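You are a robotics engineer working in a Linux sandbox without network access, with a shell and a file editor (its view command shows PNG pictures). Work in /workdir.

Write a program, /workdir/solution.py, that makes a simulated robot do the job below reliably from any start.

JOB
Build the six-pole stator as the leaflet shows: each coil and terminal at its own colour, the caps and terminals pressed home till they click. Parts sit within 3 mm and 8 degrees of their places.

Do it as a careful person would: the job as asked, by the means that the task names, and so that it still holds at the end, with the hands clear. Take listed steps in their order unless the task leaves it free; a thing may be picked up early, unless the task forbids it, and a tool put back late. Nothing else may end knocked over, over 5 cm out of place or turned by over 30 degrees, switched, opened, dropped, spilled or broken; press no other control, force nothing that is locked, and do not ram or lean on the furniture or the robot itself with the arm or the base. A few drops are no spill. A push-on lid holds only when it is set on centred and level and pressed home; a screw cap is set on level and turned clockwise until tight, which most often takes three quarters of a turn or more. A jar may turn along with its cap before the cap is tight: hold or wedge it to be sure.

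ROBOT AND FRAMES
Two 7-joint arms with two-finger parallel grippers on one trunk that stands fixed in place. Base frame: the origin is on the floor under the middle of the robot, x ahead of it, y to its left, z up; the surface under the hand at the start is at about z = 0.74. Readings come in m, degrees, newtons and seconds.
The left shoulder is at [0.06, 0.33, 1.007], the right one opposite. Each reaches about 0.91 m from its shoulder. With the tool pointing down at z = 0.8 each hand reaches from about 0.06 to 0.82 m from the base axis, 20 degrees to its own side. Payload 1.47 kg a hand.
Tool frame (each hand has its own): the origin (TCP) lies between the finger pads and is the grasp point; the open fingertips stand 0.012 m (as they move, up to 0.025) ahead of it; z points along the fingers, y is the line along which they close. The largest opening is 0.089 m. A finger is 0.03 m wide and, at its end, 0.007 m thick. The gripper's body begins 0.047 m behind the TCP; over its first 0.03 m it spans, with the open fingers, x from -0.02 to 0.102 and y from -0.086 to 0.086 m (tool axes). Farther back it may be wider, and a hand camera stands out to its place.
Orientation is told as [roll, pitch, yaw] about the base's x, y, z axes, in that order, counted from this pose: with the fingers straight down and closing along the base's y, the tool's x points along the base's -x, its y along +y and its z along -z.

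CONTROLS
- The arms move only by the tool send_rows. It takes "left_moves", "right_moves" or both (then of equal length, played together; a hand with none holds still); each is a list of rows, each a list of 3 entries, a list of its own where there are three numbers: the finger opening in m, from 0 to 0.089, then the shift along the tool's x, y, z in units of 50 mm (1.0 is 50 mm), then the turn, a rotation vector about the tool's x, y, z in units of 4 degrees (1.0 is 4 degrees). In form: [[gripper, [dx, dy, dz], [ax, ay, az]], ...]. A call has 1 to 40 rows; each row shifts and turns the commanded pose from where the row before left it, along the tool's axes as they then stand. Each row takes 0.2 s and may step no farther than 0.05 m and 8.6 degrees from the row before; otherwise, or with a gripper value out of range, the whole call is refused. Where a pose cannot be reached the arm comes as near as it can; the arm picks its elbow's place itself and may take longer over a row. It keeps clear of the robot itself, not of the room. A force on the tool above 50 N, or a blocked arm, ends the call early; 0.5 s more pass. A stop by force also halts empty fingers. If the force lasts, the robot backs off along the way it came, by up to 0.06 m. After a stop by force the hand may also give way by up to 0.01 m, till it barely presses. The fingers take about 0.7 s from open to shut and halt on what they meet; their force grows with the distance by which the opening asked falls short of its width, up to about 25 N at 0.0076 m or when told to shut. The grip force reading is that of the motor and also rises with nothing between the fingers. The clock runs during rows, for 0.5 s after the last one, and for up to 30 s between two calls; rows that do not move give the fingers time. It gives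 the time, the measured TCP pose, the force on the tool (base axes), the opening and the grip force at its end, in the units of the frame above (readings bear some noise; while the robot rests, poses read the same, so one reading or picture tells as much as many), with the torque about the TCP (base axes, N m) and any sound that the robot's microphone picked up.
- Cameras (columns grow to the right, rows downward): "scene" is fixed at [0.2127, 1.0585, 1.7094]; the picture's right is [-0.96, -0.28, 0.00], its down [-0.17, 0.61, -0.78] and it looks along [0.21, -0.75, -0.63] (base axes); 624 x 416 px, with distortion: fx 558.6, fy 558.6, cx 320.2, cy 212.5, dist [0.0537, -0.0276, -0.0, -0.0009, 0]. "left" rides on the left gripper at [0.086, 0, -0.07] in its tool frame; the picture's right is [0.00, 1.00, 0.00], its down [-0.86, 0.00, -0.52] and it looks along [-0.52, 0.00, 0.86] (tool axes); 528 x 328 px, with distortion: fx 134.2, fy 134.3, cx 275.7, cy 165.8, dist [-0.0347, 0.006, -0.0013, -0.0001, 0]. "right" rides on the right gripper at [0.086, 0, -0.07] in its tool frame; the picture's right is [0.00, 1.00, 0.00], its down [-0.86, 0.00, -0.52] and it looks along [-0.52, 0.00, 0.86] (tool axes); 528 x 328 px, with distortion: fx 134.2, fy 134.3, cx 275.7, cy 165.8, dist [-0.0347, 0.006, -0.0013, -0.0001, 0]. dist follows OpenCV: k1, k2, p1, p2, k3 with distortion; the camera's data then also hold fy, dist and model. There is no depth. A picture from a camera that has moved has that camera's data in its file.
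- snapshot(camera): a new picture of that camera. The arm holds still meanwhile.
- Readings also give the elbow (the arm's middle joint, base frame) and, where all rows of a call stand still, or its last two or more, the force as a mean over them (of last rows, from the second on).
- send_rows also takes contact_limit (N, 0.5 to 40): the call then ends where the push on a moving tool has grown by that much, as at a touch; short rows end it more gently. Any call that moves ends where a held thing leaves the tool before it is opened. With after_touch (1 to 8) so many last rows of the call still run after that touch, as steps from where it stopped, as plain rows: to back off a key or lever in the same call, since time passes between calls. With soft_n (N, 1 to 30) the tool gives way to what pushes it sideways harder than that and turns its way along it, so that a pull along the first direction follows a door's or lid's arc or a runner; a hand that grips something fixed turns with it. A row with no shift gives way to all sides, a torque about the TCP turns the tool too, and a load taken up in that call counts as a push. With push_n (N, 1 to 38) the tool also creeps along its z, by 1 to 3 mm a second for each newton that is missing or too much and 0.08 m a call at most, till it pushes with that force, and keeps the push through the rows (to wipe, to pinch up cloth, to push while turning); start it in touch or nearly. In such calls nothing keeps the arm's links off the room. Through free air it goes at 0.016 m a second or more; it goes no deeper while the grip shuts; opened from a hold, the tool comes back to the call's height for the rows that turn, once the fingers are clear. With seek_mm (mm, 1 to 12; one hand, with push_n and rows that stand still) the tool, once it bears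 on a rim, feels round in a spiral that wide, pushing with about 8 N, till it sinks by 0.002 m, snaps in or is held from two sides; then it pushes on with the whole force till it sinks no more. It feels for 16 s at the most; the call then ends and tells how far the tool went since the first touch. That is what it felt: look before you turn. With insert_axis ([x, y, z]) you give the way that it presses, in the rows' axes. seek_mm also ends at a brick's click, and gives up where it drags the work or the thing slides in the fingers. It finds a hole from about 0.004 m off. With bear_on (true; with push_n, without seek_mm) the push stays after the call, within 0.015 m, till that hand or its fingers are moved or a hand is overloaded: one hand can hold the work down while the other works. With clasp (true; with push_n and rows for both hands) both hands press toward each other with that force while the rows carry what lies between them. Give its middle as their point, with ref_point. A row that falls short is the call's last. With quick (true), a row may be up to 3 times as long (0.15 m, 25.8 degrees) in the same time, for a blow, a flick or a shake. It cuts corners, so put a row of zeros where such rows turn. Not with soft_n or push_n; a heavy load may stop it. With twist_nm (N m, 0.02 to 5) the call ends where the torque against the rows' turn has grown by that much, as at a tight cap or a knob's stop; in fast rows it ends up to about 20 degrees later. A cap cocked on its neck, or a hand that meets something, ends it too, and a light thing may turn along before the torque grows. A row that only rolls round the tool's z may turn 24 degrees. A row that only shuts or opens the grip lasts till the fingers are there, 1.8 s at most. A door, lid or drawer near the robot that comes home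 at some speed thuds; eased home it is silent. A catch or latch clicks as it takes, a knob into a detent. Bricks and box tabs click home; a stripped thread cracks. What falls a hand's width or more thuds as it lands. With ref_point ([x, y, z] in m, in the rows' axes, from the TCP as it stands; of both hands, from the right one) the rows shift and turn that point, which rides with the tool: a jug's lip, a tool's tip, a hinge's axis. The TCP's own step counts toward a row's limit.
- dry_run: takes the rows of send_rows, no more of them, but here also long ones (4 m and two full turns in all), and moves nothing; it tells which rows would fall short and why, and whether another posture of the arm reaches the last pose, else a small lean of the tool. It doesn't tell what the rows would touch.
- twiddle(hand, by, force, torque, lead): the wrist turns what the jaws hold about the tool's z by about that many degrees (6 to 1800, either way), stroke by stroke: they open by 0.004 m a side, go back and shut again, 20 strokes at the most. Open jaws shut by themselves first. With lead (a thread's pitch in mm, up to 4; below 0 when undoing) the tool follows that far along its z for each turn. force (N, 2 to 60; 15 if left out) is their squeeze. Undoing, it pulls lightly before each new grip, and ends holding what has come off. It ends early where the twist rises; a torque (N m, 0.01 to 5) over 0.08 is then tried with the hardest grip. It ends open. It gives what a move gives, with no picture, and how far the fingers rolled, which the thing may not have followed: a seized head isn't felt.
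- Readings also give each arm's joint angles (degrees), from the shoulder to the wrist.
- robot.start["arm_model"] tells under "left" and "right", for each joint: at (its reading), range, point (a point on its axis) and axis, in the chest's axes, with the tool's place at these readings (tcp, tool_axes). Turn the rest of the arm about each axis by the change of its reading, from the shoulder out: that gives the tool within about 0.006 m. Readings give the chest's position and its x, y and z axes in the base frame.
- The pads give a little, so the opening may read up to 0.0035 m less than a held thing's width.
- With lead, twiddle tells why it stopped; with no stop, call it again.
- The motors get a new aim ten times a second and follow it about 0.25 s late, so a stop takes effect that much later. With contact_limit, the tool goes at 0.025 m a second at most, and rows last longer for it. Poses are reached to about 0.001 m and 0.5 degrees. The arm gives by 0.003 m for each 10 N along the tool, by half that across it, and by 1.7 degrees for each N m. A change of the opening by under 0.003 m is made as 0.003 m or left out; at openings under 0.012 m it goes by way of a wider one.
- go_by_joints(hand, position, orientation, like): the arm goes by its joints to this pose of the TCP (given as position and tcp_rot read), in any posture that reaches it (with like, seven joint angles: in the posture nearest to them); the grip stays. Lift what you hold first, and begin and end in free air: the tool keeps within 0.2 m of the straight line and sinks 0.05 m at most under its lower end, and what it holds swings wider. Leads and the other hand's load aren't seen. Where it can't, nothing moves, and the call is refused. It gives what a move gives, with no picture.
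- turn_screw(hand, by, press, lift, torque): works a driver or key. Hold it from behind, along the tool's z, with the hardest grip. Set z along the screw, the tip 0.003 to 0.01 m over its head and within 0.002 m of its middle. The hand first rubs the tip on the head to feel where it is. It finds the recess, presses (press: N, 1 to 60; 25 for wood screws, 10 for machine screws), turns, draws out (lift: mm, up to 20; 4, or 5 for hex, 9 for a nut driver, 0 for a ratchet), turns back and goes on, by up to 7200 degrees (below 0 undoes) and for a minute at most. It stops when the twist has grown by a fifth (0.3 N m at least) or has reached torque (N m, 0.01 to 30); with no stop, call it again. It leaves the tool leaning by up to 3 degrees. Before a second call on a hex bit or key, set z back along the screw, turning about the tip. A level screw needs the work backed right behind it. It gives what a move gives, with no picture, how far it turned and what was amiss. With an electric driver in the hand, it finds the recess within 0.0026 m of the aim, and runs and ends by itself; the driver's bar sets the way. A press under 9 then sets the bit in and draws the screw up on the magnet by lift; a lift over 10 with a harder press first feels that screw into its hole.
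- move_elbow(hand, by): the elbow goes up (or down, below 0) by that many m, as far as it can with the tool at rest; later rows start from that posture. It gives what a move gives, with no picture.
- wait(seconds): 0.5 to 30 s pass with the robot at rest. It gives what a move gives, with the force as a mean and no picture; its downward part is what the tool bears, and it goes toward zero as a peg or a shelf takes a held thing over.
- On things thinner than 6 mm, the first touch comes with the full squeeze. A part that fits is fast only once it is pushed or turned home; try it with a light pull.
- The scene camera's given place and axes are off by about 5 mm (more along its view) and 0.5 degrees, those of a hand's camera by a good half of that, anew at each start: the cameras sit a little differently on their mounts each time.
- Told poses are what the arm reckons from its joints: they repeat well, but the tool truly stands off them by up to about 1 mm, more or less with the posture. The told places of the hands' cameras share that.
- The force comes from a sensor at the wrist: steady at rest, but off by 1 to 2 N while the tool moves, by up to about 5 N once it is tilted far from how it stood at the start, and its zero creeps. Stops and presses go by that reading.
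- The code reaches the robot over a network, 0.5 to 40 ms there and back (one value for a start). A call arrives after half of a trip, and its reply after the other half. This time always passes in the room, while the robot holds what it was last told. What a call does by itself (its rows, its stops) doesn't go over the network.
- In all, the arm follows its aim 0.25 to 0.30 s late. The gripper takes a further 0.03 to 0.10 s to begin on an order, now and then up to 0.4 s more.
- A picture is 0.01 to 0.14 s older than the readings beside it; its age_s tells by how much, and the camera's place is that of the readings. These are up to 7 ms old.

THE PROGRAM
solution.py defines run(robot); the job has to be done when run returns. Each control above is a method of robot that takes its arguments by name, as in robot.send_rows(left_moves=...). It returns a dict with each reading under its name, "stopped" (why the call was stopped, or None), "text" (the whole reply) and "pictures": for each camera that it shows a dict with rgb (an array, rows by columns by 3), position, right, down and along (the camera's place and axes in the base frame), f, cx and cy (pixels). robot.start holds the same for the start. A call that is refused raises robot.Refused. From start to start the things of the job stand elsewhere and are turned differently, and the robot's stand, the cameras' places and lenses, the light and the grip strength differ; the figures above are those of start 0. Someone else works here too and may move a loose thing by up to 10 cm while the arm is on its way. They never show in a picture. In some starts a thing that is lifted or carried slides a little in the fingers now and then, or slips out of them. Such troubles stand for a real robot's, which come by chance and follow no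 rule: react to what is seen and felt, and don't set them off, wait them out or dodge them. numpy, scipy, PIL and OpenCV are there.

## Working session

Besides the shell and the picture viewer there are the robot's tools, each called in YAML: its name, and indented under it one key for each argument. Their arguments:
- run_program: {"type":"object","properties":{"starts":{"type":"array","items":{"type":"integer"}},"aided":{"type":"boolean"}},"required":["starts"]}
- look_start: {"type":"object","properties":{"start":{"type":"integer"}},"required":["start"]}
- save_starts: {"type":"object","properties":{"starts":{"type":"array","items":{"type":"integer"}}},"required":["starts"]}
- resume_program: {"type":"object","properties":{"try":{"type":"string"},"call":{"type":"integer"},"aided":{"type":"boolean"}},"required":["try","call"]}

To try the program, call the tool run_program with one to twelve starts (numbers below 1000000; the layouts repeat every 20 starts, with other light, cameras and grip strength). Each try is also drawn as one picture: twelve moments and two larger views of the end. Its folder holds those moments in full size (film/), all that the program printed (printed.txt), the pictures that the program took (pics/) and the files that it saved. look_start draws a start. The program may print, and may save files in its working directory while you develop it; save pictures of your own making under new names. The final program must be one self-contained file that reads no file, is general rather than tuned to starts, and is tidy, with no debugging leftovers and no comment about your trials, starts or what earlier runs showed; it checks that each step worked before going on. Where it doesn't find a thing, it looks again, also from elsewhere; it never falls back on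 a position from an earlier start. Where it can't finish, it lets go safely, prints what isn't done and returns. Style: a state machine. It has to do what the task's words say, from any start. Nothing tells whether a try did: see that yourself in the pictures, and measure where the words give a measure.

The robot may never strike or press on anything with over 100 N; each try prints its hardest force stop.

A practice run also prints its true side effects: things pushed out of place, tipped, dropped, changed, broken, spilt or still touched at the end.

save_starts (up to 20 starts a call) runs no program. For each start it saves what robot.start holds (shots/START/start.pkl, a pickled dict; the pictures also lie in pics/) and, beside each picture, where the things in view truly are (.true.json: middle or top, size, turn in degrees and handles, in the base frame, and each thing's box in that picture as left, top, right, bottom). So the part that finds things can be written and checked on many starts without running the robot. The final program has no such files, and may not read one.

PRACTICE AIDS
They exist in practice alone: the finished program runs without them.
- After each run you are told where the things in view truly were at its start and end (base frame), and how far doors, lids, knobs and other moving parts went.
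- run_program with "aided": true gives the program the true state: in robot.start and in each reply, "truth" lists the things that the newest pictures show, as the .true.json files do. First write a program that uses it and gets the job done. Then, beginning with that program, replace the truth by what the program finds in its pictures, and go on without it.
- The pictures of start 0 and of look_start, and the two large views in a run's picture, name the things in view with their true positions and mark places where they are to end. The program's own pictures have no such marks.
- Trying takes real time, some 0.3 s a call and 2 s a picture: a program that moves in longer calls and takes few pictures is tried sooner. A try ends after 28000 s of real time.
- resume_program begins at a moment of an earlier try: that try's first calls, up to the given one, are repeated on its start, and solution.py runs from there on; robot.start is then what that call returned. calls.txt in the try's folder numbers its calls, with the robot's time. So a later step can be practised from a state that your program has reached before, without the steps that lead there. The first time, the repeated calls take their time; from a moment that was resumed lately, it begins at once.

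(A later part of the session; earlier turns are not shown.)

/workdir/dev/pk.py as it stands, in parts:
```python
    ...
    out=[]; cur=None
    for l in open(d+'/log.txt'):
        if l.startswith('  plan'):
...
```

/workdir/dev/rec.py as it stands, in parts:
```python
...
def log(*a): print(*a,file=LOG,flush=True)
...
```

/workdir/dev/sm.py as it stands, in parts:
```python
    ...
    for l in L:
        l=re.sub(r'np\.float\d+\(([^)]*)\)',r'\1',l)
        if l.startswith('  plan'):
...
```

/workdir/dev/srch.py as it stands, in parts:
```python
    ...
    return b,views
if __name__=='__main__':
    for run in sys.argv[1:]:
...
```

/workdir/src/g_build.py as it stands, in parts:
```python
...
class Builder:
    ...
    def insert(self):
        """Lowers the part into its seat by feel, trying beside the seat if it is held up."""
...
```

```bash
cd /workdir; cat > dev/ins.py <<'EOF'
"""ins.py PREFIX kind: table of insertions"""
import sys,re,glob,numpy as np
np.set_printoptions(precision=1,suppress=True,linewidth=200)
def nums(s): return [float(x) for x in re.findall(r'-?\d+\.?\d*(?:e-?\d+)?',re.sub(r'np\.float\d+','',s))]
def rows(prefix):
    out=[]
    for d in sorted(glob.glob(f'/workdir/runs/{prefix}_*')):
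        cur=None
        for l in open(d+'/log.txt'):
            if l.startswith('  plan'):
                m=re.match(r'  plan (.{16}).*?(left|right) (Step\(.*?\)|None) cost \S+ pick (\[.*?\]) goal (\[.*?\]) (\[.*?\])',l)
                cur=dict(run=d[-3:],name=m[1].strip(),arm=m[2][0],step=m[3],pick=nums(m[4]),goal=nums(m[6]),pecks=[],base=None,held=None)
                if m[3]!='None': cur['angle']=nums(m[3])[0]; out.append(cur)
            elif cur is None: continue
            elif l.startswith('  held'): n=nums(l); cur['held']=n[3:9]; cur['share']=n[0]
            elif l.startswith('  base') and cur['base'] is None: cur['base']=nums(l)[:3]
            elif l.startswith('  peck'): cur['pecks'].append(nums(l))
    return [r for r in out if r['pecks']]
if __name__=='__main__':
    for p in sys.argv[1].split(','):
      for r in rows(p):
        if sys.argv[2] in r['name'] and len(r['pecks'])>=int(sys.argv[3]):
            k=r['pecks'][-1]; a=np.radians(r['goal'][2]); across=np.array([-np.sin(a),np.cos(a)]); along=np.array([-across[1],across[0]])
            print(r['run'],r['name'][:8],r['arm'],int(r['angle']),'pick',np.round(r['pick']).astype(int),'goal',np.round(r['goal']).astype(int),'held',np.array(r['held']),'base',np.round([along@r['base'][:2],across@r['base'][:2]],1),len(r['pecks']),k[:2],'dev',np.round([along@k[2:4],across@k[2:4]],1),k[4])
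EOF
python3 dev/ins.py 020 coil 1 | cut -c1-200
```

```text
132 yellow c r 270 pick [  0   0 -45] goal [ 0  0 90] held [-0.4  0.2  0.   0.1  0.3  0.5] base [-0.1 -0.3] 2 [0.7, 0.0] dev [-1.5  0.2] 0.4
132 yellow c r 90 pick [   0    0 -157] goal [  0   0 -90] held [-1.7  0.3 -1.  -0.1 -0.1 -0.1] base [-0.4  0.2] 1 [-0.4, 0.0] dev [-0.4 -0.2] 0.3
132 green co r 150 pick [   0    0 -112] goal [  0   0 -30] held [-1.  -0.  -0.   0.4 -0.3  0. ] base [-0.1 -0.3] 1 [-0.4, 0.0] dev [-0.3  0.1] -0.7
132 green co l 330 pick [  0   0 139] goal [  0   0 150] held [-2.1 -0.8 -0.4  0.5 -0.3  0.3] base [0.4 0.7] 4 [-0.4, -0.8] dev [-0.9 -0.5] 0.0
132 red coil l 30 pick [  0   0 104] goal [   0    0 -150] held [-1.5 -0.2 -0.1 -0.1 -0.4 -0.6] base [-0.2  0.7] 1 [-0.4, 0.0] dev [-0.6 -0.6] -0.2
132 red coil l 210 pick [   0    0 -154] goal [ 0  0 30] held [-1.5 -0.6 -0.8  0.1  0.   0.5] base [ 0.1 -0.6] 1 [-0.4, 0.0] dev [-1.  -0.1] -0.2
133 yellow c r 90 pick [  0   0 -82] goal [  0   0 -90] held [ 0.4 -0.2  0.1 -0.2 -0.5  0.3] base [-0.3  0.3] 1 [-0.4, 0.0] dev [ 0.5 -0.2] 0.1
133 yellow c r 270 pick [  0   0 148] goal [ 0  0 90] held [-0.8 -0.4 -1.   0.1  0.6  0.5] base [ 0.1 -0. ] 1 [-0.4, 0.0] dev [-0.3 -0.1] 0.2
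133 green co l 330 pick [  0   0 -56] goal [  0   0 150] held [-0.1  0.5  0.1  0.4 -0.2 -0.1] base [-0.6 -0.2] 1 [-0.4, 0.0] dev [-0.2  0.9] 0.3
133 green co l 150 pick [ 0  0 78] goal [  0   0 -30] held [ 0.2  0.6 -0.2  0.4 -0.1  0.3] base [0.8 0.1] 1 [-0.4, 0.0] dev [-0.8 -0.4] 0.4
133 red coil l 30 pick [   0    0 -118] goal [   0    0 -150] held [-0.3  0.6 -0.3  0.2 -0.4  0.4] base [-0.2 -0.7] 2 [0.7, 0.0] dev [-1.3  0.5] 0.5
133 red coil l 210 pick [   0    0 -164] goal [   0    0 -150] held [-0.   0.9 -1.2  0.1 -0.  -0.3] base [-0.5 -0.4] 1 [-0.4, 0.0] dev [0.7 0.4] 0.8
134 yellow c l 270 pick [  0   0 179] goal [ 0  0 90] held [ 0.5 -0.7 -0.4  0.3  0.  -0. ] base [0.6 1.3] 1 [-0.4, 0.0] dev [ 0.3 -0.5] -0.2
134 yellow c l 90 pick [   0    0 -156] goal [  0   0 -90] held [ 1.8 -0.7  0.   0.3  0.1  0.5] base [-1.1 -1.1] 1 [-0.4, 0.0] dev [0.4 0. ] 3.1
134 green co l 330 pick [ 0  0 70] goal [  0   0 150] held [-0.3 -0.5 -0.9 -0.3 -0.   0.1] base [-0.8  1.6] 1 [-0.4, 0.0] dev [ 0.8 -0.9] 0.3
134 green co l 150 pick [ 0  0 98] goal [  0   0 150] held [-0.4 -0.7 -0.3  0.3  0.4 -0.6] base [-0.4  1.7] 1 [-0.4, 0.0] dev [ 1.2 -0.8] 0.7
134 red coil l 30 pick [   0    0 -175] goal [   0    0 -150] held [ 1.4 -0.6 -0.4 -0.2  0.3  0.5] base [-1.5  0.4] 4 [-0.4, -0.8] dev [-0.3  0.2] 0.4
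134 red coil l 210 pick [  0   0 -76] goal [ 0  0 30] held [ 1.1 -0.7 -0.4 -0.2 -0.2  0.4] base [ 1.6 -0.4] 1 [-0.4, 0.0] dev [-0.3 -0.7] -0.2
135 yellow c l 90 pick [ 0  0 96] goal [  0   0 -90] held [-1.7 -1.3  0.4  0.1 -0.1  0.3] base [-1.1  0.4] 1 [-0.4, 0.0] dev [ 0.5 -0.3] -0.2
135 yellow c r 270 pick [  0   0 -29] goal [ 0  0 90] held [-0.8  0.2 -0.5  0.1  0.8 -0. ] base [ 0.1 -0. ] 1 [-0.4, 0.0] dev [-0.7  0.2] -0.2
135 green co r 330 pick [  0   0 -18] goal [  0   0 150] held [-0.7 -0.1 -0.5  0.1  0.6  0.5] base [ 0.2 -0. ] 1 [-0.4, 0.0] dev [-0.9 -0.2] -0.1
135 green co l 150 pick [ 0  0 95] goal [  0   0 150] held [-1.4 -0.9 -0.3 -0.2  0.6 -0.3] base [0.7 0.6] 4 [-0.4, -0.8] dev [ 0.3 -0.6] -0.5
135 red coil l 30 pick [ 0  0 25] goal [   0    0 -150] held [-1.4 -0.8 -0.6 -0.6  0.2 -0.3] base [-0.1  1. ] 2 [0.7, 0.0] dev [-0.5 -1.3] -0.6
135 red coil l 210 pick [  0   0 157] goal [   0    0 -150] held [-0.5 -1.5 -0.1  0.6  0.7 -1.1] base [-0.2  1.4] 16 [-0.4, -1.6] dev [ 0.2 -0.4] -0.6
136 yellow c r 90 pick [   0    0 -137] goal [ 0  0 90] held [-0.7  0.4  0.2 -0.7  0.4  0.5] base [0.1 0.1] 1 [-0.4, 0.0] dev [ 1.  -0.3] 0.5
136 yellow c l 270 pick [ 0  0 -5] goal [ 0  0 90] held [-0.2  0.3  0.2  0.7  0.2 -0.2] base [-0.  -1.9] 1 [-0.4, 0.0] dev [-0.3  0.7] -0.3
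136 green co l 330 pick [ 0  0 65] goal [  0   0 150] held [ 0.4  0.6  0.5 -0.4 -0.2  0.4] base [ 1.2 -1.1] 1 [-0.4, 0.0] dev [-0.4  1.1] 1.3
136 green co l 150 pick [   0    0 -124] goal [  0   0 150] held [-1.4  0.4 -0.3  0.3  0.5  0. ] base [ 1.7 -0.9] 1 [-0.4, 0.0] dev [-0.   0.6] 0.1
136 red coil l 30 pick [   0    0 -166] goal [   0    0 -150] held [-1.6  0.8 -0.5 -0.5  0.2 -0.1] base [1.5 0.8] 1 [-0.4, 0.0] dev [-0.8  0.4] 0.0
136 red coil l 210 pick [   0    0 -113] goal [ 0  0 30] held [-2.6  0.4 -0.6  0.5  0.   0.3] base [-1.9 -1. ] 1 [-0.4, 0.0] dev [0. 0.] -0.4
137 yellow c l 270 pick [   0    0 -167] goal [ 0  0 90] held [-0.1 -0.9 -0.3  0.5  0.1  0.3] base [1.5 1.1] 3 [-1.5, 0.0] dev [-0.  -0.7] 0.1
137 yellow c l 90 pick [  0   0 175] goal [ 0  0 90] held [ 0.  -0.9 -0.6  0.1  1.  -0.1] base [1.9 1.1] 1 [-0.4, 0.0] dev [-0.2 -0.7] 0.1
137 green co l 330 pick [ 0  0 -3] goal [  0   0 150] held [-0.8 -0.6  0.1 -0.4  0.3  0.2] base [-0.1  1.7] 3 [-1.5, 0.0] dev [-0.  -0.8] -0.3
137 green co l 150 pick [  0   0 -58] goal [  0   0 150] held [ 0.  -0.9 -0.2 -0.4  0.8 -0. ] base [0.  1.8] 1 [-0.4, 0.0] dev [-0.2 -0.6] 0.5
137 red coil l 30 pick [ 0  0 12] goal [   0    0 -150] held [-0.8 -0.6 -0.2 -0.3  0.1  0.2] base [-1.7  0.9] 2 [0.7, 0.0] dev [-0.9 -1. ] -0.0
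137 red coil l 210 pick [ 0  0 22] goal [ 0  0 30] held [-0.5 -0.7  0.  -0.3  0.1  0.3] base [ 1.5 -1.1] 1 [-0.4, 0.0] dev [-0.7 -0.6] -0.1
138 yellow c l 270 pick [   0    0 -164] goal [ 0  0 90] held [-0.8  1.5 -0.6 -0.2 -0.1 -0.6] base [-1.4 -0.7] 1 [-0.4, 0.0] dev [0.2 0.5] -0.1
138 yellow c l 90 pick [  0   0 -43] goal [  0   0 -90] held [-1.4  0.6 -0.   0.1  0.3  0.5] base [1.4 0.6] 1 [-0.4, 0.0] dev [-1.2  0.2] 0.2
138 green co l 330 pick [  0   0 -82] goal [  0   0 150] held [-1.6  0.6 -0.3  0.3  0.   0.8] base [-0.  -1.5] 3 [-1.5, 0.0] dev [0.3 0.9] 0.1
138 green co l 150 pick [  0   0 -50] goal [  0   0 150] held [-1.5  0.7 -1.   0.4  0.5 -0. ] base [-0.2 -1.5] 1 [-0.4, 0.0] dev [1.1 0.9] 0.4
138 red coil l 30 pick [   0    0 -118] goal [   0    0 -150] held [-1.   1.3 -0.1 -0.3 -0.4  0.4] base [ 1.1 -0.7] 2 [0.7, 0.0] dev [-1.1  1.3] -0.1
138 red coil l 210 pick [ 0  0 37] goal [ 0  0 30] held [ 0.6  0.4 -0.1  0.4 -0.3  1.2] base [-1.3  0.9] 1 [-0.4, 0.0] dev [ 0.  -0.4] -0.6
139 yellow c l 270 pick [  0   0 138] goal [ 0  0 90] held [-1.9 -0.6 -0.6  0.1  0.6  0.3] base [ 1.  -0.4] 1 [-0.4, 0.0] dev [-1.3  0.2] 0.4
139 yellow c l 90 pick [   0    0 -122] goal [  0   0 -90] held [-0.  -0.7 -0.3  0.8  0.1  0.6] base [-1.3  0.4] 1 [-0.4, 0.0] dev [ 0.1 -0.7] 0.0
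139 green co l 330 pick [  0   0 -54] goal [  0   0 150] held [ 0.8 -0.4  0.  -0.2  0.5  0.2] base [0.4 0.8] 1 [-0.4, 0.0] dev [-0.6 -0.3] -0.2
139 green co l 150 pick [  0   0 -45] goal [  0   0 150] held [-0.2 -0.7 -0.4  0.3  0.8 -0.1] base [0.6 1.2] 1 [-0.4, 0.0] dev [ 0.1 -0.6] 0.5
139 red coil l 30 pick [  0   0 161] goal [   0    0 -150] held [-1.9 -0.8  0.2  0.5  0.3  0.1] base [-0.3  1.2] 4 [-0.4, -0.8] dev [-0.6 -0.5] 0.3
139 red coil l 210 pick [  0   0 -92] goal [ 0  0 30] held [ 0.5 -0.6 -1.   0.8 -0.2  0.1] base [-0.  -1.4] 1 [-0.4, 0.0] dev [-0.6  0.9] 4.0
143 yellow c r 90 pick [  0   0 -95] goal [  0   0 -90] held [-1.5  0.7 -0.3 -0.5  0.4  0.3] base [-0.2  0.1] 1 [-0.4, 0.0] dev [-0.7 -0.4] 0.4
143 yellow c r 270 pick [  0   0 -77] goal [ 0  0 90] held [-0.4  0.3  0.2  0.6  0.3  0.1] base [ 0.1 -0.1] 1 [-0.4, 0.0] dev [-0.4  0.6] -0.3
143 green co r 150 pick [  0   0 -22] goal [  0   0 -30] held [-0.2  0.3 -0.2  0.6  0.3  0.3] base [-0.1 -0. ] 1 [-0.4, 0.0] dev [-0.1  0.3] -0.5
143 green co r 330 pick [  0   0 -16] goal [  0   0 150] held [ 0.5  0.4 -0.7  0.4  0.1  0.2] base [-0.1  0.3] 2 [0.7, 0.0] dev [-1.6  0.1] -0.0
143 red coil l 30 pick [  0   0 133] goal [   0    0 -150] held [-2.6 -0.7 -0.1  0.4  0.2  0.1] base [-0.7  0.9] 8 [-1.5, -0.8] dev [-0.1 -0.4] -0.1
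143 red coil l 210 pick [  0   0 140] goal [ 0  0 30] held [-1.8 -0.1 -0.3 -0.7  0.4 -0.1] base [ 0.9 -0.8] 1 [-0.4, 0.0] dev [-0.7  0.3] -0.4
145 yellow c r 90 pick [   0    0 -180] goal [  0   0 -90] held [-2.6 -0.2 -0.6  0.3  0.2  0. ] base [-0.6  0.4] 2 [0.7, 0.0] dev [-1.5 -0.5] -0.2
145 yellow c l 270 pick [ 0  0 -5] goal [ 0  0 90] held [-0.6 -0.9  0.  -0.9  0.2 -0.1] base [0.9 0.4] 1 [-0.4, 0.0] dev [-0.8 -0.6] 0.0
145 green co l 330 pick [  0   0 177] goal [  0   0 150] held [-0.5 -1.7 -0.9  0.9 -0.1  0.5] base [-0.1  1.1] 18 [0.7, -1.6] dev [-0.4  0. ] 4.7
145 green co l 150 pick [0 0 7] goal [  0   0 150] held [-0.6 -1.  -0.7 -0.4  0.4  0.2] base [0.1 1.1] 1 [-0.4, 0.0] dev [ 0.6 -1.2] 0.6
145 red coil l 30 pick [  0   0 -32] goal [   0    0 -150] held [ 0.3 -1.2  0.2 -0.1 -0.1 -0.3] base [-1.   0.6] 4 [-0.4, -0.8] dev [ 0.8 -0.7] -0.0
145 red coil l 210 pick [   0    0 -177] goal [   0    0 -150] held [-0.4 -1.4  0.1  0.6  0.7 -0.3] base [-0.7  0.8] 4 [-0.4, -0.8] dev [ 0.3 -0.7] 0.4
147 yellow c r 270 pick [ 0  0 72] goal [ 0  0 90] held [-0.5  0.4 -0.2  0.3 -0.1  0.2] base [-0.  -0.2] 1 [-0.4, 0.0] dev [0.1 0.2] 0.3
147 yellow c l 90 pick [   0    0 -100] goal [  0   0 -90] held [-1.7  0.3 -0.1  0.4 -0.1 -0. ] base [-0.6  1.1] 2 [0.7, 0.0] dev [-1.6  0.1] -0.1
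147 green co l 150 pick [ 0  0 25] goal [  0   0 -30] held [-0.3  0.2  0.2  0.5 -0.1 -0. ] base [-1.1  0.4] 1 [-0.4, 0.0] dev [-0.2 -0.3] -0.6
147 green co l 330 pick [   0    0 -127] goal [  0   0 150] held [-1.7  0.1 -0.6  0.5 -0.  -0.3] base [ 1.3 -0.3] 1 [-0.4, 0.0] dev [-1.1  0.3] 0.4
147 red coil l 30 pick [   0    0 -127] goal [   0    0 -150] held [-2.   0.  -0.1  0.5  0.  -0.2] base [0.9 0.5] 1 [-0.4, 0.0] dev [-0.6  0.5] 0.2
147 red coil l 210 pick [  0   0 162] goal [   0    0 -150] held [-1.8  0.1  0.2  0.4  0.5 -1.1] base [1.1 1.2] 1 [-0.4, 0.0] dev [-0.8 -0. ] 0.3
148 yellow c r 90 pick [0 0 0] goal [  0   0 -90] held [-0.5 -0.4  0.  -0.2  0.3  0. ] base [-0.4  0. ] 1 [-0.4, 0.0] dev [-0.3 -0.4] -0.2
148 yellow c r 270 pick [ 0  0 -7] goal [ 0  0 90] held [-1.7 -0.4 -0.6  0.   0.7 -0.4] base [-0.2  0. ] 1 [-0.4, 0.0] dev [-1.3 -0.3] 0.3
148 green co r 150 pick [  0   0 101] goal [  0   0 -30] held [-1.4 -0.4  0.1 -0.1  0.4 -0.2] base [-0.2 -0.1] 1 [-0.4, 0.0] dev [-0.3 -0.4] 0.2
148 green co l 330 pick [  0   0 156] goal [  0   0 150] held [ 1.1 -0.3 -0.3 -0.1  0.1  0.3] base [-0.9  0.9] 2 [0.7, 0.0] dev [ 0.1 -0.9] 0.0
148 red coil l 30 pick [  0   0 -82] goal [   0    0 -150] held [ 0.1 -0.   0.2 -0.8  0.5  0.1] base [-1.  -0.2] 1 [-0.4, 0.0] dev [-0.3 -0.1] -0.5
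148 red coil l 210 pick [ 0  0 55] goal [ 0  0 30] held [ 0.4 -0.5 -0.3  0.6  0.1  0.1] base [1.1 0.4] 1 [-0.4, 0.0] dev [-0.2 -0.5] -0.1
```

```bash
cd /workdir; cat > /tmp/t40.py <<'EOF'
import sys; sys.path.insert(0,'/workdir/dev')
from ins import *
R=[r for p in ('016','019','020') for r in rows(p)]
for kind in ('coil','wedge','cap','terminal','ring'):
  for arm in 'lr':
    X=[]
    for r in R:
        if kind in r['name'] and r['arm']==arm and len(r['pecks'])<19 and r['held']:
            k=r['pecks'][-1]; from scipy.spatial.transform import Rotation as Ro
            y=Ro.from_euler('xyz',r['goal'],degrees=True).as_matrix()[:2,1]; across=y/np.linalg.norm(y); along=np.array([-across[1],across[0]])
            X.append([r['held'][0],r['held'][1],k[0]+along@k[2:4],k[1]+across@k[2:4],len(r['pecks'])])
    X=np.array(X)
    if len(X)<4: continue
    fa=np.polyfit(X[:,0],X[:,2],1); fb=np.polyfit(X[:,1],X[:,3],1)
    print(kind,arm,len(X),'pecks %.1f'%X[:,4].mean(),'| along: mean %.2f sd %.2f slope %.2f res %.2f'%(X[:,2].mean(),X[:,2].std(),fa[0],np.std(X[:,2]-np.polyval(fa,X[:,0]))),'heldx %.2f sd %.2f'%(X[:,0].mean(),X[:,0].std()),'| across: mean %.2f sd %.2f slope %.2f res %.2f'%(X[:,3].mean(),X[:,3].std(),fb[0],np.std(X[:,3]-np.polyval(fb,X[:,1]))),'heldy sd %.2f'%X[:,1].std())
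EOF
python3 /tmp/t40.py; python3 dev/ins.py 020 cap 3 | cut -c1-200;  python3 dev/ins.py 020 terminal 2 | cut -c1-200
```

```text
coil l 129 pecks 1.8 | along: mean -0.50 sd 0.74 slope 0.38 res 0.60 heldx -0.54 sd 1.14 | across: mean -0.12 sd 0.70 slope 0.84 res 0.48 heldy sd 0.61
coil r 44 pecks 1.3 | along: mean -0.69 sd 0.56 slope 0.18 res 0.54 heldx -0.47 sd 0.71 | across: mean -0.02 sd 0.36 slope 0.45 res 0.30 heldy sd 0.45
wedge l 154 pecks 1.1 | along: mean -0.20 sd 0.54 slope 0.18 res 0.51 heldx -0.74 sd 0.96 | across: mean 0.00 sd 0.44 slope 0.13 res 0.43 heldy sd 0.71
wedge r 7 pecks 1.0 | along: mean -0.49 sd 0.31 slope 1.00 res 0.23 heldx -0.20 sd 0.21 | across: mean -0.21 sd 0.36 slope 0.46 res 0.29 heldy sd 0.48
cap r 78 pecks 2.1 | along: mean -0.63 sd 0.60 slope 0.26 res 0.56 heldx -0.50 sd 0.78 | across: mean 0.01 sd 0.55 slope 0.87 res 0.38 heldy sd 0.45
terminal l 12 pecks 1.8 | along: mean -0.40 sd 0.93 slope -0.25 res 0.92 heldx -0.69 sd 0.61 | across: mean -0.07 sd 0.64 slope 0.38 res 0.40 heldy sd 1.31
terminal r 63 pecks 1.4 | along: mean -0.44 sd 0.62 slope 0.32 res 0.58 heldx -0.29 sd 0.68 | across: mean 0.08 sd 0.45 slope 0.31 res 0.38 heldy sd 0.76
ring l 8 pecks 1.9 | along: mean 0.41 sd 0.72 slope -0.04 res 0.72 heldx 0.20 sd 1.18 | across: mean -0.07 sd 0.63 slope 0.09 res 0.62 heldy sd 0.85
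ring r 18 pecks 1.1 | along: mean 0.06 sd 0.54 slope -0.17 res 0.52 heldx 0.09 sd 0.96 | across: mean 0.18 sd 0.49 slope -0.02 res 0.49 heldy sd 0.60
132 cap r -112 pick [ 0  0 37] goal [ 0  0 98] held [ 0.1  1.  -0.2 -0.  -0.   0. ] base [-0.2 -0. ] 5 [-0.4, 0.8] dev [0.1 0.3] 0.7
132 cap r 0 pick [ 0  0 40] goal [  0   0 150] held [ 0.3  0.3  1.1  0.   0.  -0. ] base [-0.4  0.2] 3 [-1.5, 0.0] dev [0.  0.7] 0.3
134 cap r 0 pick [  0   0 128] goal [   0    0 -150] held [-3.  -0.2 -0.4  0.   0.  -0. ] base [-0.6 -0.6] 3 [-1.5, 0.0] dev [ 0.6 -0.7] 0.9
134 cap r -112 pick [  0   0 -11] goal [   0    0 -112] held [-0.7 -0.2 -0.1 -0.   0.  -0. ] base [0.3 0.1] 11 [-2.6, 0.0] dev [ 0.5 -0.9] 1.0
134 cap r 112 pick [ 0  0 28] goal [  0   0 -98] held [-1.   0.  -0.5 -0.   0.1  0. ] base [-0.3  0.1] 3 [-1.5, 0.0] dev [ 0.4 -0.5] 0.6
137 cap r 112 pick [ 0  0 55] goal [  0   0 -98] held [-0.3  0.5 -0.1  0.   0.  -0. ] base [-0.2 -0.5] 3 [-1.5, 0.0] dev [0.1 0.2] 0.0
139 cap r 112 pick [   0    0 -114] goal [  0   0 -98] held [-2.2  0.5 -0.8 -0.   0.   0.1] base [-0.7  0.3] 3 [-1.5, 0.0] dev [ 0.7 -0.1] 0.2
143 cap r 112 pick [ 0  0 25] goal [  0   0 142] held [ 0.1  0.7 -0.8  0.   0.  -0. ] base [0.3 0.3] 15 [-2.6, 0.8] dev [0.7 0.4] 0.7
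143 cap r -112 pick [ 0  0 12] goal [   0    0 -112] held [ 0.1  0.5  0.1  0.   0.  -0.1] base [-0.   0.4] 3 [-1.5, 0.0] dev [ 0.1 -0. ] 1.0
145 cap r -112 pick [  0 -15  85] goal [   0  -15 -112] held [-1.6  0.2 -0.4 -0.   0.1  0.1] base [-0.1  0.3] 19 [0.7, 1.6] dev [-0.1  0.5] 12.4
148 cap r -112 pick [  0 -15 179] goal [   0  -15 -112] held [-1.8 -0.4  0.3  0.   0.   0. ] base [-0.2  0.5] 3 [-1.5, 0.0] dev [ 0.5 -0.6] 0.9
132 yellow t r 150 pick [  0  60 -30] goal [  0 -30 -60] held [ 0.1 -0.8  0.2 -1.4 -0.   0.8] base [ 0.2 -0.3] 3 [-1.5, 0.0] dev [ 0.9 -0. ] 1.3
138 red term r 210 pick [  0  60 -30] goal [  0 -30  15] held [ 0.2 -1.9 -1.3 -0.1 -0.1  0.1] base [-2.4  0.2] 19 [0.7, 1.6] dev [-0.1  0.3] 12.7
138 green te r 180 pick [   0   60 -142] goal [  0 -30   0] held [ 1.2 -1.   0.1 -1.7 -0.   1. ] base [-1.1 -0.7] 10 [1.8, 0.0] dev [ 0.5 -0.7] 3.0
139 green te l 180 pick [ 0 60 92] goal [  0 -30   0] held [-1.4 -1.1 -1.1 -0.6  0.   0.4] base [-3.  -0.2] 10 [1.8, 0.0] dev [ 0.6 -0.7] 1.5
```

```bash
cd /workdir; python3 dev/ins.py 019,020 terminal 1 | sed 's/pick//; s/goal//; s/  */ /g' | cut -c1-170
```

```text
120 red term r 210 [ 0 60 -123] [ 0 -30 15] held [-0.1 -0.4 -0.3 1.2 0. -0.7] base [0.6 0.6] 1 [0.0, 0.0] dev [-0.6 0. ] 1.0
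120 green te r 180 [ 0 60 -60] [ 0 -30 -30] held [-0.5 -0.5 -0.1 -0. 0.1 0. ] base [1.1 0.1] 1 [0.0, 0.0] dev [-0.4 0.8] 1.1
120 yellow t r 150 [ 0 60 -150] [ 0 -30 -60] held [-1.3 -0.2 -0.2 1. 0. -0.6] base [1.2 0.7] 1 [0.0, 0.0] dev [-0.3 -0.3] 2.0
121 red term r 210 [ 0 0 28] [ 0 0 -150] held [-0.7 0.8 -0. 0.1 0.1 0. ] base [-0.3 0.4] 5 [0.0, 0.8] dev [-0.9 -0.1] -0.1
121 green te r 180 [ 0 45 -92] [ 0 -45 0] held [-0.7 0.2 -1.1 -0.5 0. 0.5] base [0.5 0.1] 1 [0.0, 0.0] dev [-0.3 0.4] 1.7
121 yellow t r 150 [ 0 0 -45] [ 0 0 -150] held [-0.7 0.7 -0.3 0. -0. -0. ] base [-0.6 0.5] 2 [-1.1, 0.0] dev [ 0.7 -0.2] -0.1
122 red term r 210 [ 0 60 -73] [ 0 -30 15] held [-0.1 1. -0.6 -0.8 0. 0.5] base [ 1. -0.2] 1 [0.0, 0.0] dev [-0.9 0.1] 1.3
122 green te r 180 [ 0 60 -62] [ 0 -30 0] held [-0.1 0.7 -0.9 -0.3 -0. 0.2] base [ 1.4 -0.7] 1 [0.0, 0.0] dev [-0.6 0.4] 1.6
122 yellow t r 150 [ 0 60 98] [ 0 -30 -60] held [ 0.8 0.3 0.7 -0.1 0. 0.1] base [ 0.5 -0.4] 1 [0.0, 0.0] dev [ 0.6 -0.2] -0.0
123 red term r 210 [ 0 60 135] [ 0 -30 15] held [-1.4 0.2 -1.4 0.5 0. -0.3] base [1.2 0.3] 1 [0.0, 0.0] dev [-0.8 0.1] 0.6
123 green te r 180 [ 0 60 -28] [ 0 -30 -30] held [-0.7 0.1 -0.4 0.5 -0. -0.3] base [0.1 0.6] 2 [-1.1, 0.0] dev [-0.2 -0.2] 0.2
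123 yellow t r 150 [ 0 60 -30] [ 0 -30 -60] held [-0.8 -0.3 -0.6 1.5 -0. -0.9] base [-0.5 0.8] 2 [-1.1, 0.0] dev [ 0.1 -0.1] 1.6
124 red term r 210 [0 0 5] [ 0 0 -150] held [-0.3 1.4 -0.3 -0. -0. 0. ] base [-0. -0.1] 2 [-1.1, 0.0] dev [-0.1 0.9] 0.5
124 green te r 180 [ 0 60 159] [ 0 -30 -30] held [-0.5 -0.9 -0.5 -2.5 -0. 1.4] base [ 1.6 -1. ] 1 [0.0, 0.0] dev [-0.1 -0. ] 1.2
124 yellow t r 150 [ 0 60 -26] [ 0 -30 -30] held [-0.3 1.3 -0.1 -0.4 -0.1 0.3] base [ 1.6 -1.5] 1 [0.0, 0.0] dev [-0.5 0.6] 0.6
126 red term r 210 [ 0 0 26] [ 0 0 -150] held [-0.3 0. -0.3 0. -0.1 -0.1] base [-0.1 -0. ] 1 [0.0, 0.0] dev [0.1 0.5] 0.1
126 green te r 180 [ 0 60 -90] [ 0 -30 -30] held [-0.2 1.3 -1. -0.3 -0. 0.2] base [ 0.2 -0.4] 1 [0.0, 0.0] dev [-0.6 0.5] 1.3
126 yellow t r 150 [ 0 60 -28] [ 0 -30 -60] held [ 0.5 -0. -0.6 -0.1 -0.1 0. ] base [-0. -0.6] 1 [0.0, 0.0] dev [-0.1 0.3] 0.9
127 red term r 210 [ 0 60 -26] [ 0 -30 13] held [-1.5 -1.2 0.3 -1. -0.1 0.6] base [ 0.8 -0. ] 1 [0.0, 0.0] dev [-0.7 -0.2] 1.5
127 green te r 180 [ 0 45 -177] [ 0 -45 0] held [-1.3 0.1 -0.8 -0.2 0. 0.2] base [ 1.8 -0.2] 1 [0.0, 0.0] dev [-0.3 0.5] 0.9
127 yellow t r 150 [ 0 60 -30] [ 0 -30 -30] held [-0.6 -0.2 0. 0.3 -0.1 -0.2] base [ 1.9 -0.7] 2 [-1.1, 0.0] dev [ 0.1 -0.1] 0.8
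129 red term r 210 [ 0 60 -41] [ 0 -30 15] held [-0.3 -1.3 -0.1 -2. -0.1 1.1] base [-3.3 0. ] 3 [1.1, 0.0] dev [ 0.6 -0.9] 2.9
129 green te l 180 [ 0 60 141] [ 0 -30 0] held [-0. 1. -0.3 1.8 -0. -1. ] base [ 1.5 -1.2] 1 [0.0, 0.0] dev [-0.5 -0.2] 0.7
129 yellow t r 150 [ 0 60 2] [ 0 -30 -150] held [ 0.6 -0.4 0.9 -0.2 -0.1 0.1] base [ 0.5 -0.8] 2 [-1.1, 0.0] dev [0.7 0.8] 0.9
130 red term r 210 [ 0 60 -60] [ 0 -30 15] held [-0.9 0.7 -0.8 -0. -0.1 0. ] base [1.9 1.3] 1 [0.0, 0.0] dev [-0.6 -0.2] 1.0
130 green te r 180 [ 0 60 171] [ 0 -30 0] held [-0.1 0.3 0.2 -0.3 -0. 0.2] base [2.1 1.1] 1 [0.0, 0.0] dev [-0.3 0.2] 1.2
130 yellow t r 150 [ 0 60 114] [ 0 -30 -30] held [-0.3 0.6 0.3 -0.5 -0. 0.3] base [2.2 0.2] 1 [0.0, 0.0] dev [-0.1 -0.1] 1.1
131 red term l 210 [ 0 60 109] [ 0 -30 15] held [ 0.2 0.3 0. 0.6 -0. -0.4] base [0.3 0.6] 1 [0.0, 0.0] dev [ 0.3 -0.2] -0.0
131 green te r 180 [ 0 60 -178] [ 0 -30 0] held [ 0.1 -1.2 -0.3 -0.9 -0. 0.5] base [1.5 0.2] 1 [0.0, 0.0] dev [-0.6 -0.2] 1.5
131 yellow t l 150 [ 0 60 180] [ 0 -30 -60] held [-0.6 -0.3 -0.3 -0.7 -0.1 0.4] base [ 1.1 -0.7] 1 [0.0, 0.0] dev [-0.4 -0. ] 0.8
132 red term r 210 [ 0 45 41] [ 0 -45 30] held [-0.1 0.7 -0.2 0.4 -0. -0.4] base [-0.5 1.3] 1 [-0.4, 0.0] dev [0.3 0.2] 2.8
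132 green te r 180 [ 0 60 -158] [ 0 -30 -30] held [-1. -0.9 -0.7 -1.7 -0. 1. ] base [0.2 0.3] 1 [-0.4, 0.0] dev [ 0.1 -0.4] 1.4
132 yellow t r 150 [ 0 60 -30] [ 0 -30 -60] held [ 0.1 -0.8 0.2 -1.4 -0. 0.8] base [ 0.2 -0.3] 3 [-1.5, 0.0] dev [ 0.9 -0. ] 1.3
133 red term r 210 [ 0 45 -136] [ 0 -45 30] held [ 0.5 0.2 -0.1 0.4 0. -0.4] base [0.7 1.1] 1 [-0.4, 0.0] dev [-0.5 -0.1] 0.9
133 green te r 180 [ 0 60 -31] [ 0 -30 -30] held [ 1. -0.7 0.1 0.7 -0. -0.4] base [1.4 0.1] 1 [-0.4, 0.0] dev [-0.6 0.2] -0.3
133 yellow t r 150 [ 0 60 -30] [ 0 -30 -60] held [ 0.7 -0.8 -0.4 0.7 -0. -0.4] base [1.6 0.1] 1 [-0.4, 0.0] dev [-0.1 -0. ] 1.0
134 red term r 210 [ 0 60 -65] [ 0 -30 15] held [-0. -0.6 -0.3 0.1 -0. -0. ] base [-0.5 1.2] 1 [-0.4, 0.0] dev [-0.1 -0. ] 1.9
134 green te r 180 [ 0 60 -85] [ 0 -30 0] held [-0.9 0.9 -0.2 2. -0. -1.2] base [0.8 0.4] 1 [-0.4, 0.0] dev [0.4 0.4] 1.8
134 yellow t r 150 [ 0 60 180] [ 0 -30 180] held [-2.1 -0.6 -0.9 0.5 -0. -0.3] base [1.5 0.4] 1 [-0.4, 0.0] dev [-1. -1.] 0.9
135 red term r 210 [ 0 60 -60] [ 0 -30 15] held [-0.6 -1.7 0.1 -0.5 0. 0.3] base [ 0.6 -0.6] 1 [-0.4, 0.0] dev [-0.3 -0.7] 0.8
135 green te r 180 [ 0 60 -60] [ 0 -30 0] held [-0.2 0.7 -0.3 -1. -0. 0.6] base [ 1.4 -0.3] 1 [-0.4, 0.0] dev [-0.3 0.5] 0.5
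135 yellow t r 150 [ 0 60 -98] [ 0 -30 -60] held [-0.5 -0.1 -0.7 -0.1 -0. 0. ] base [ 1.8 -0.7] 1 [-0.4, 0.0] dev [-0.6 -0.1] 0.7
136 red term r 210 [ 0 60 -92] [ 0 -30 15] held [-0.3 0.7 -0.2 -2. 0. 1.1] base [ 1. -0.4] 1 [-0.4, 0.0] dev [-0.3 0.7] 1.2
136 green te r 180 [ 0 60 180] [ 0 -30 0] held [ 0.4 -0.9 -0.1 -1.4 -0. 0.8] base [ 1. -0.2] 1 [-0.4, 0.0] dev [-0.4 -0.6] 0.7
136 yellow t r 150 [ 0 45 -148] [ 0 -45 -30] held [ 0.5 -0.3 -0.1 0.4 -0. -0.4] base [ 1. -1.6] 1 [-0.4, 0.0] dev [-0.5 0.5] 0.2
137 red term r 210 [ 0 60 -158] [ 0 -30 15] held [-1. -0.7 0.3 -2.1 -0. 1.2] base [0.3 1.2] 1 [-0.4, 0.0] dev [-1. 0.] 1.2
137 green te l 180 [ 0 60 -180] [ 0 -30 -30] held [-1.7 -1.8 -0.4 -1.4 0. 0.8] base [ 1. -0.8] 1 [-0.4, 0.0] dev [-0.9 -0.2] 0.8
137 yellow t l 150 [ 0 60 178] [ 0 -30 -60] held [-0.9 -1. 0.4 1.1 -0. -0.6] base [ 1.9 -0.5] 1 [-0.4, 0.0] dev [-0.4 -0.1] 0.5
138 red term r 210 [ 0 60 -30] [ 0 -30 15] held [ 0.2 -1.9 -1.3 -0.1 -0.1 0.1] base [-2.4 0.2] 19 [0.7, 1.6] dev [-0.1 0.3] 12.7
138 red term r 210 [ 0 60 -30] [ 0 -30 60] held [ 0.4 -0.2 -0.2 0.2 -0. -0.1] base [1.9 0.4] 1 [-0.4, 0.0] dev [ 0.3 -1. ] 0.1
138 green te r 180 [ 0 60 -142] [ 0 -30 0] held [ 1.2 -1. 0.1 -1.7 -0. 1. ] base [-1.1 -0.7] 10 [1.8, 0.0] dev [ 0.5 -0.7] 3.0
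138 yellow t l 150 [ 0 60 177] [ 0 -30 -60] held [-0.8 2.5 0.8 1. -0. -0.6] base [ 0.8 -1.6] 1 [-0.4, 0.0] dev [-0.3 1.6] 0.7
139 red term r 210 [ 0 60 -120] [ 0 -30 15] held [-0.5 0.7 -0.9 1.1 -0. -0.7] base [ 0.9 -0.1] 1 [-0.4, 0.0] dev [0. 0.2] 2.3
139 green te l 180 [ 0 60 92] [ 0 -30 0] held [-1.4 -1.1 -1.1 -0.6 0. 0.4] base [-3. -0.2] 10 [1.8, 0.0] dev [ 0.6 -0.7] 1.5
139 yellow t l 150 [ 0 60 180] [ 0 -30 -60] held [-1.7 0.9 -0.8 2.2 -0. -1.3] base [-0.7 -0.6] 1 [-0.4, 0.0] dev [-0. 0.2] 1.4
143 red term r 210 [ 0 60 135] [ 0 -30 15] held [-1.5 1.6 -1. -0.9 -0. 0.5] base [0.5 0. ] 1 [-0.4, 0.0] dev [0.1 0.4] 1.6
143 green te r 180 [ 0 60 -29] [ 0 -30 0] held [-0.4 -0.9 0.3 -0.8 -0. 0.4] base [ 1.3 -0.3] 1 [-0.4, 0.0] dev [-0.6 -0.4] 1.7
143 yellow t r 150 [ 0 60 -28] [ 0 -30 -60] held [-0.1 1.2 -0. 0.3 -0.1 -0.2] base [ 0.5 -0.5] 1 [-0.4, 0.0] dev [-0. 0.7] 0.6
145 red term r 210 [ 0 60 88] [ 0 -30 15] held [ 0. -0.4 0.6 0.3 -0. -0.2] base [0.8 0.2] 1 [-0.4, 0.0] dev [-0.1 0.2] 0.6
145 green te l 180 [ 0 45 162] [ 0 -45 0] held [-0.1 -2.1 -0.7 0.1 -0. -0.1] base [ 2. -0.9] 1 [-0.4, 0.0] dev [-0.8 -0.9] 0.8
145 yellow t r 150 [ 0 60 -90] [ 0 -30 -30] held [-0.9 0.1 -0.3 -0.5 0.1 0.3] base [ 1.8 -0. ] 1 [-0.4, 0.0] dev [0. 0.] 1.5
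147 red term r 210 [ 0 60 -30] [ 0 -30 12] held [-0.1 -1.1 -0.4 -0.3 -0.1 0.2] base [0.7 0.4] 1 [-0.4, 0.0] dev [-0.1 -0.5] 0.9
147 green te r 180 [ 0 60 -30] [ 0 -30 -30] held [ 0.1 0.2 -0.7 0.1 -0. -0. ] base [ 1.4 -0.7] 1 [-0.4, 0.0] dev [0.3 0.4] 0.5
147 yellow t r 150 [ 0 60 -30] [ 0 -30 -60] held [-0.2 0.2 -0.3 -0.1 -0.1 0. ] base [ 0.6 -1.3] 1 [-0.4, 0.0] dev [0.6 0.5] 1.0
148 red term r 210 [ 0 60 -30] [ 0 -30 15] held [-0.4 -0.3 -0.3 -0.4 -0. 0.2] base [ 0.6 -0.3] 1 [-0.4, 0.0] dev [-1. 0.] 1.6
148 green te r 180 [ 0 45 142] [ 0 -45 0] held [-1.5 -1.1 -1.1 0.8 -0. -0.8] base [0.7 0. ] 1 [-0.4, 0.0] dev [-0.6 0.3] 2.0
148 yellow t r 150 [ 0 0 -14] [ 0 0 -150] held [-0.3 -0.1 -0.2 0. 0. 0. ] base [-0.2 -0.6] 1 [-0.4, 0.0] dev [ 0.7 -0.5] 0.3
```

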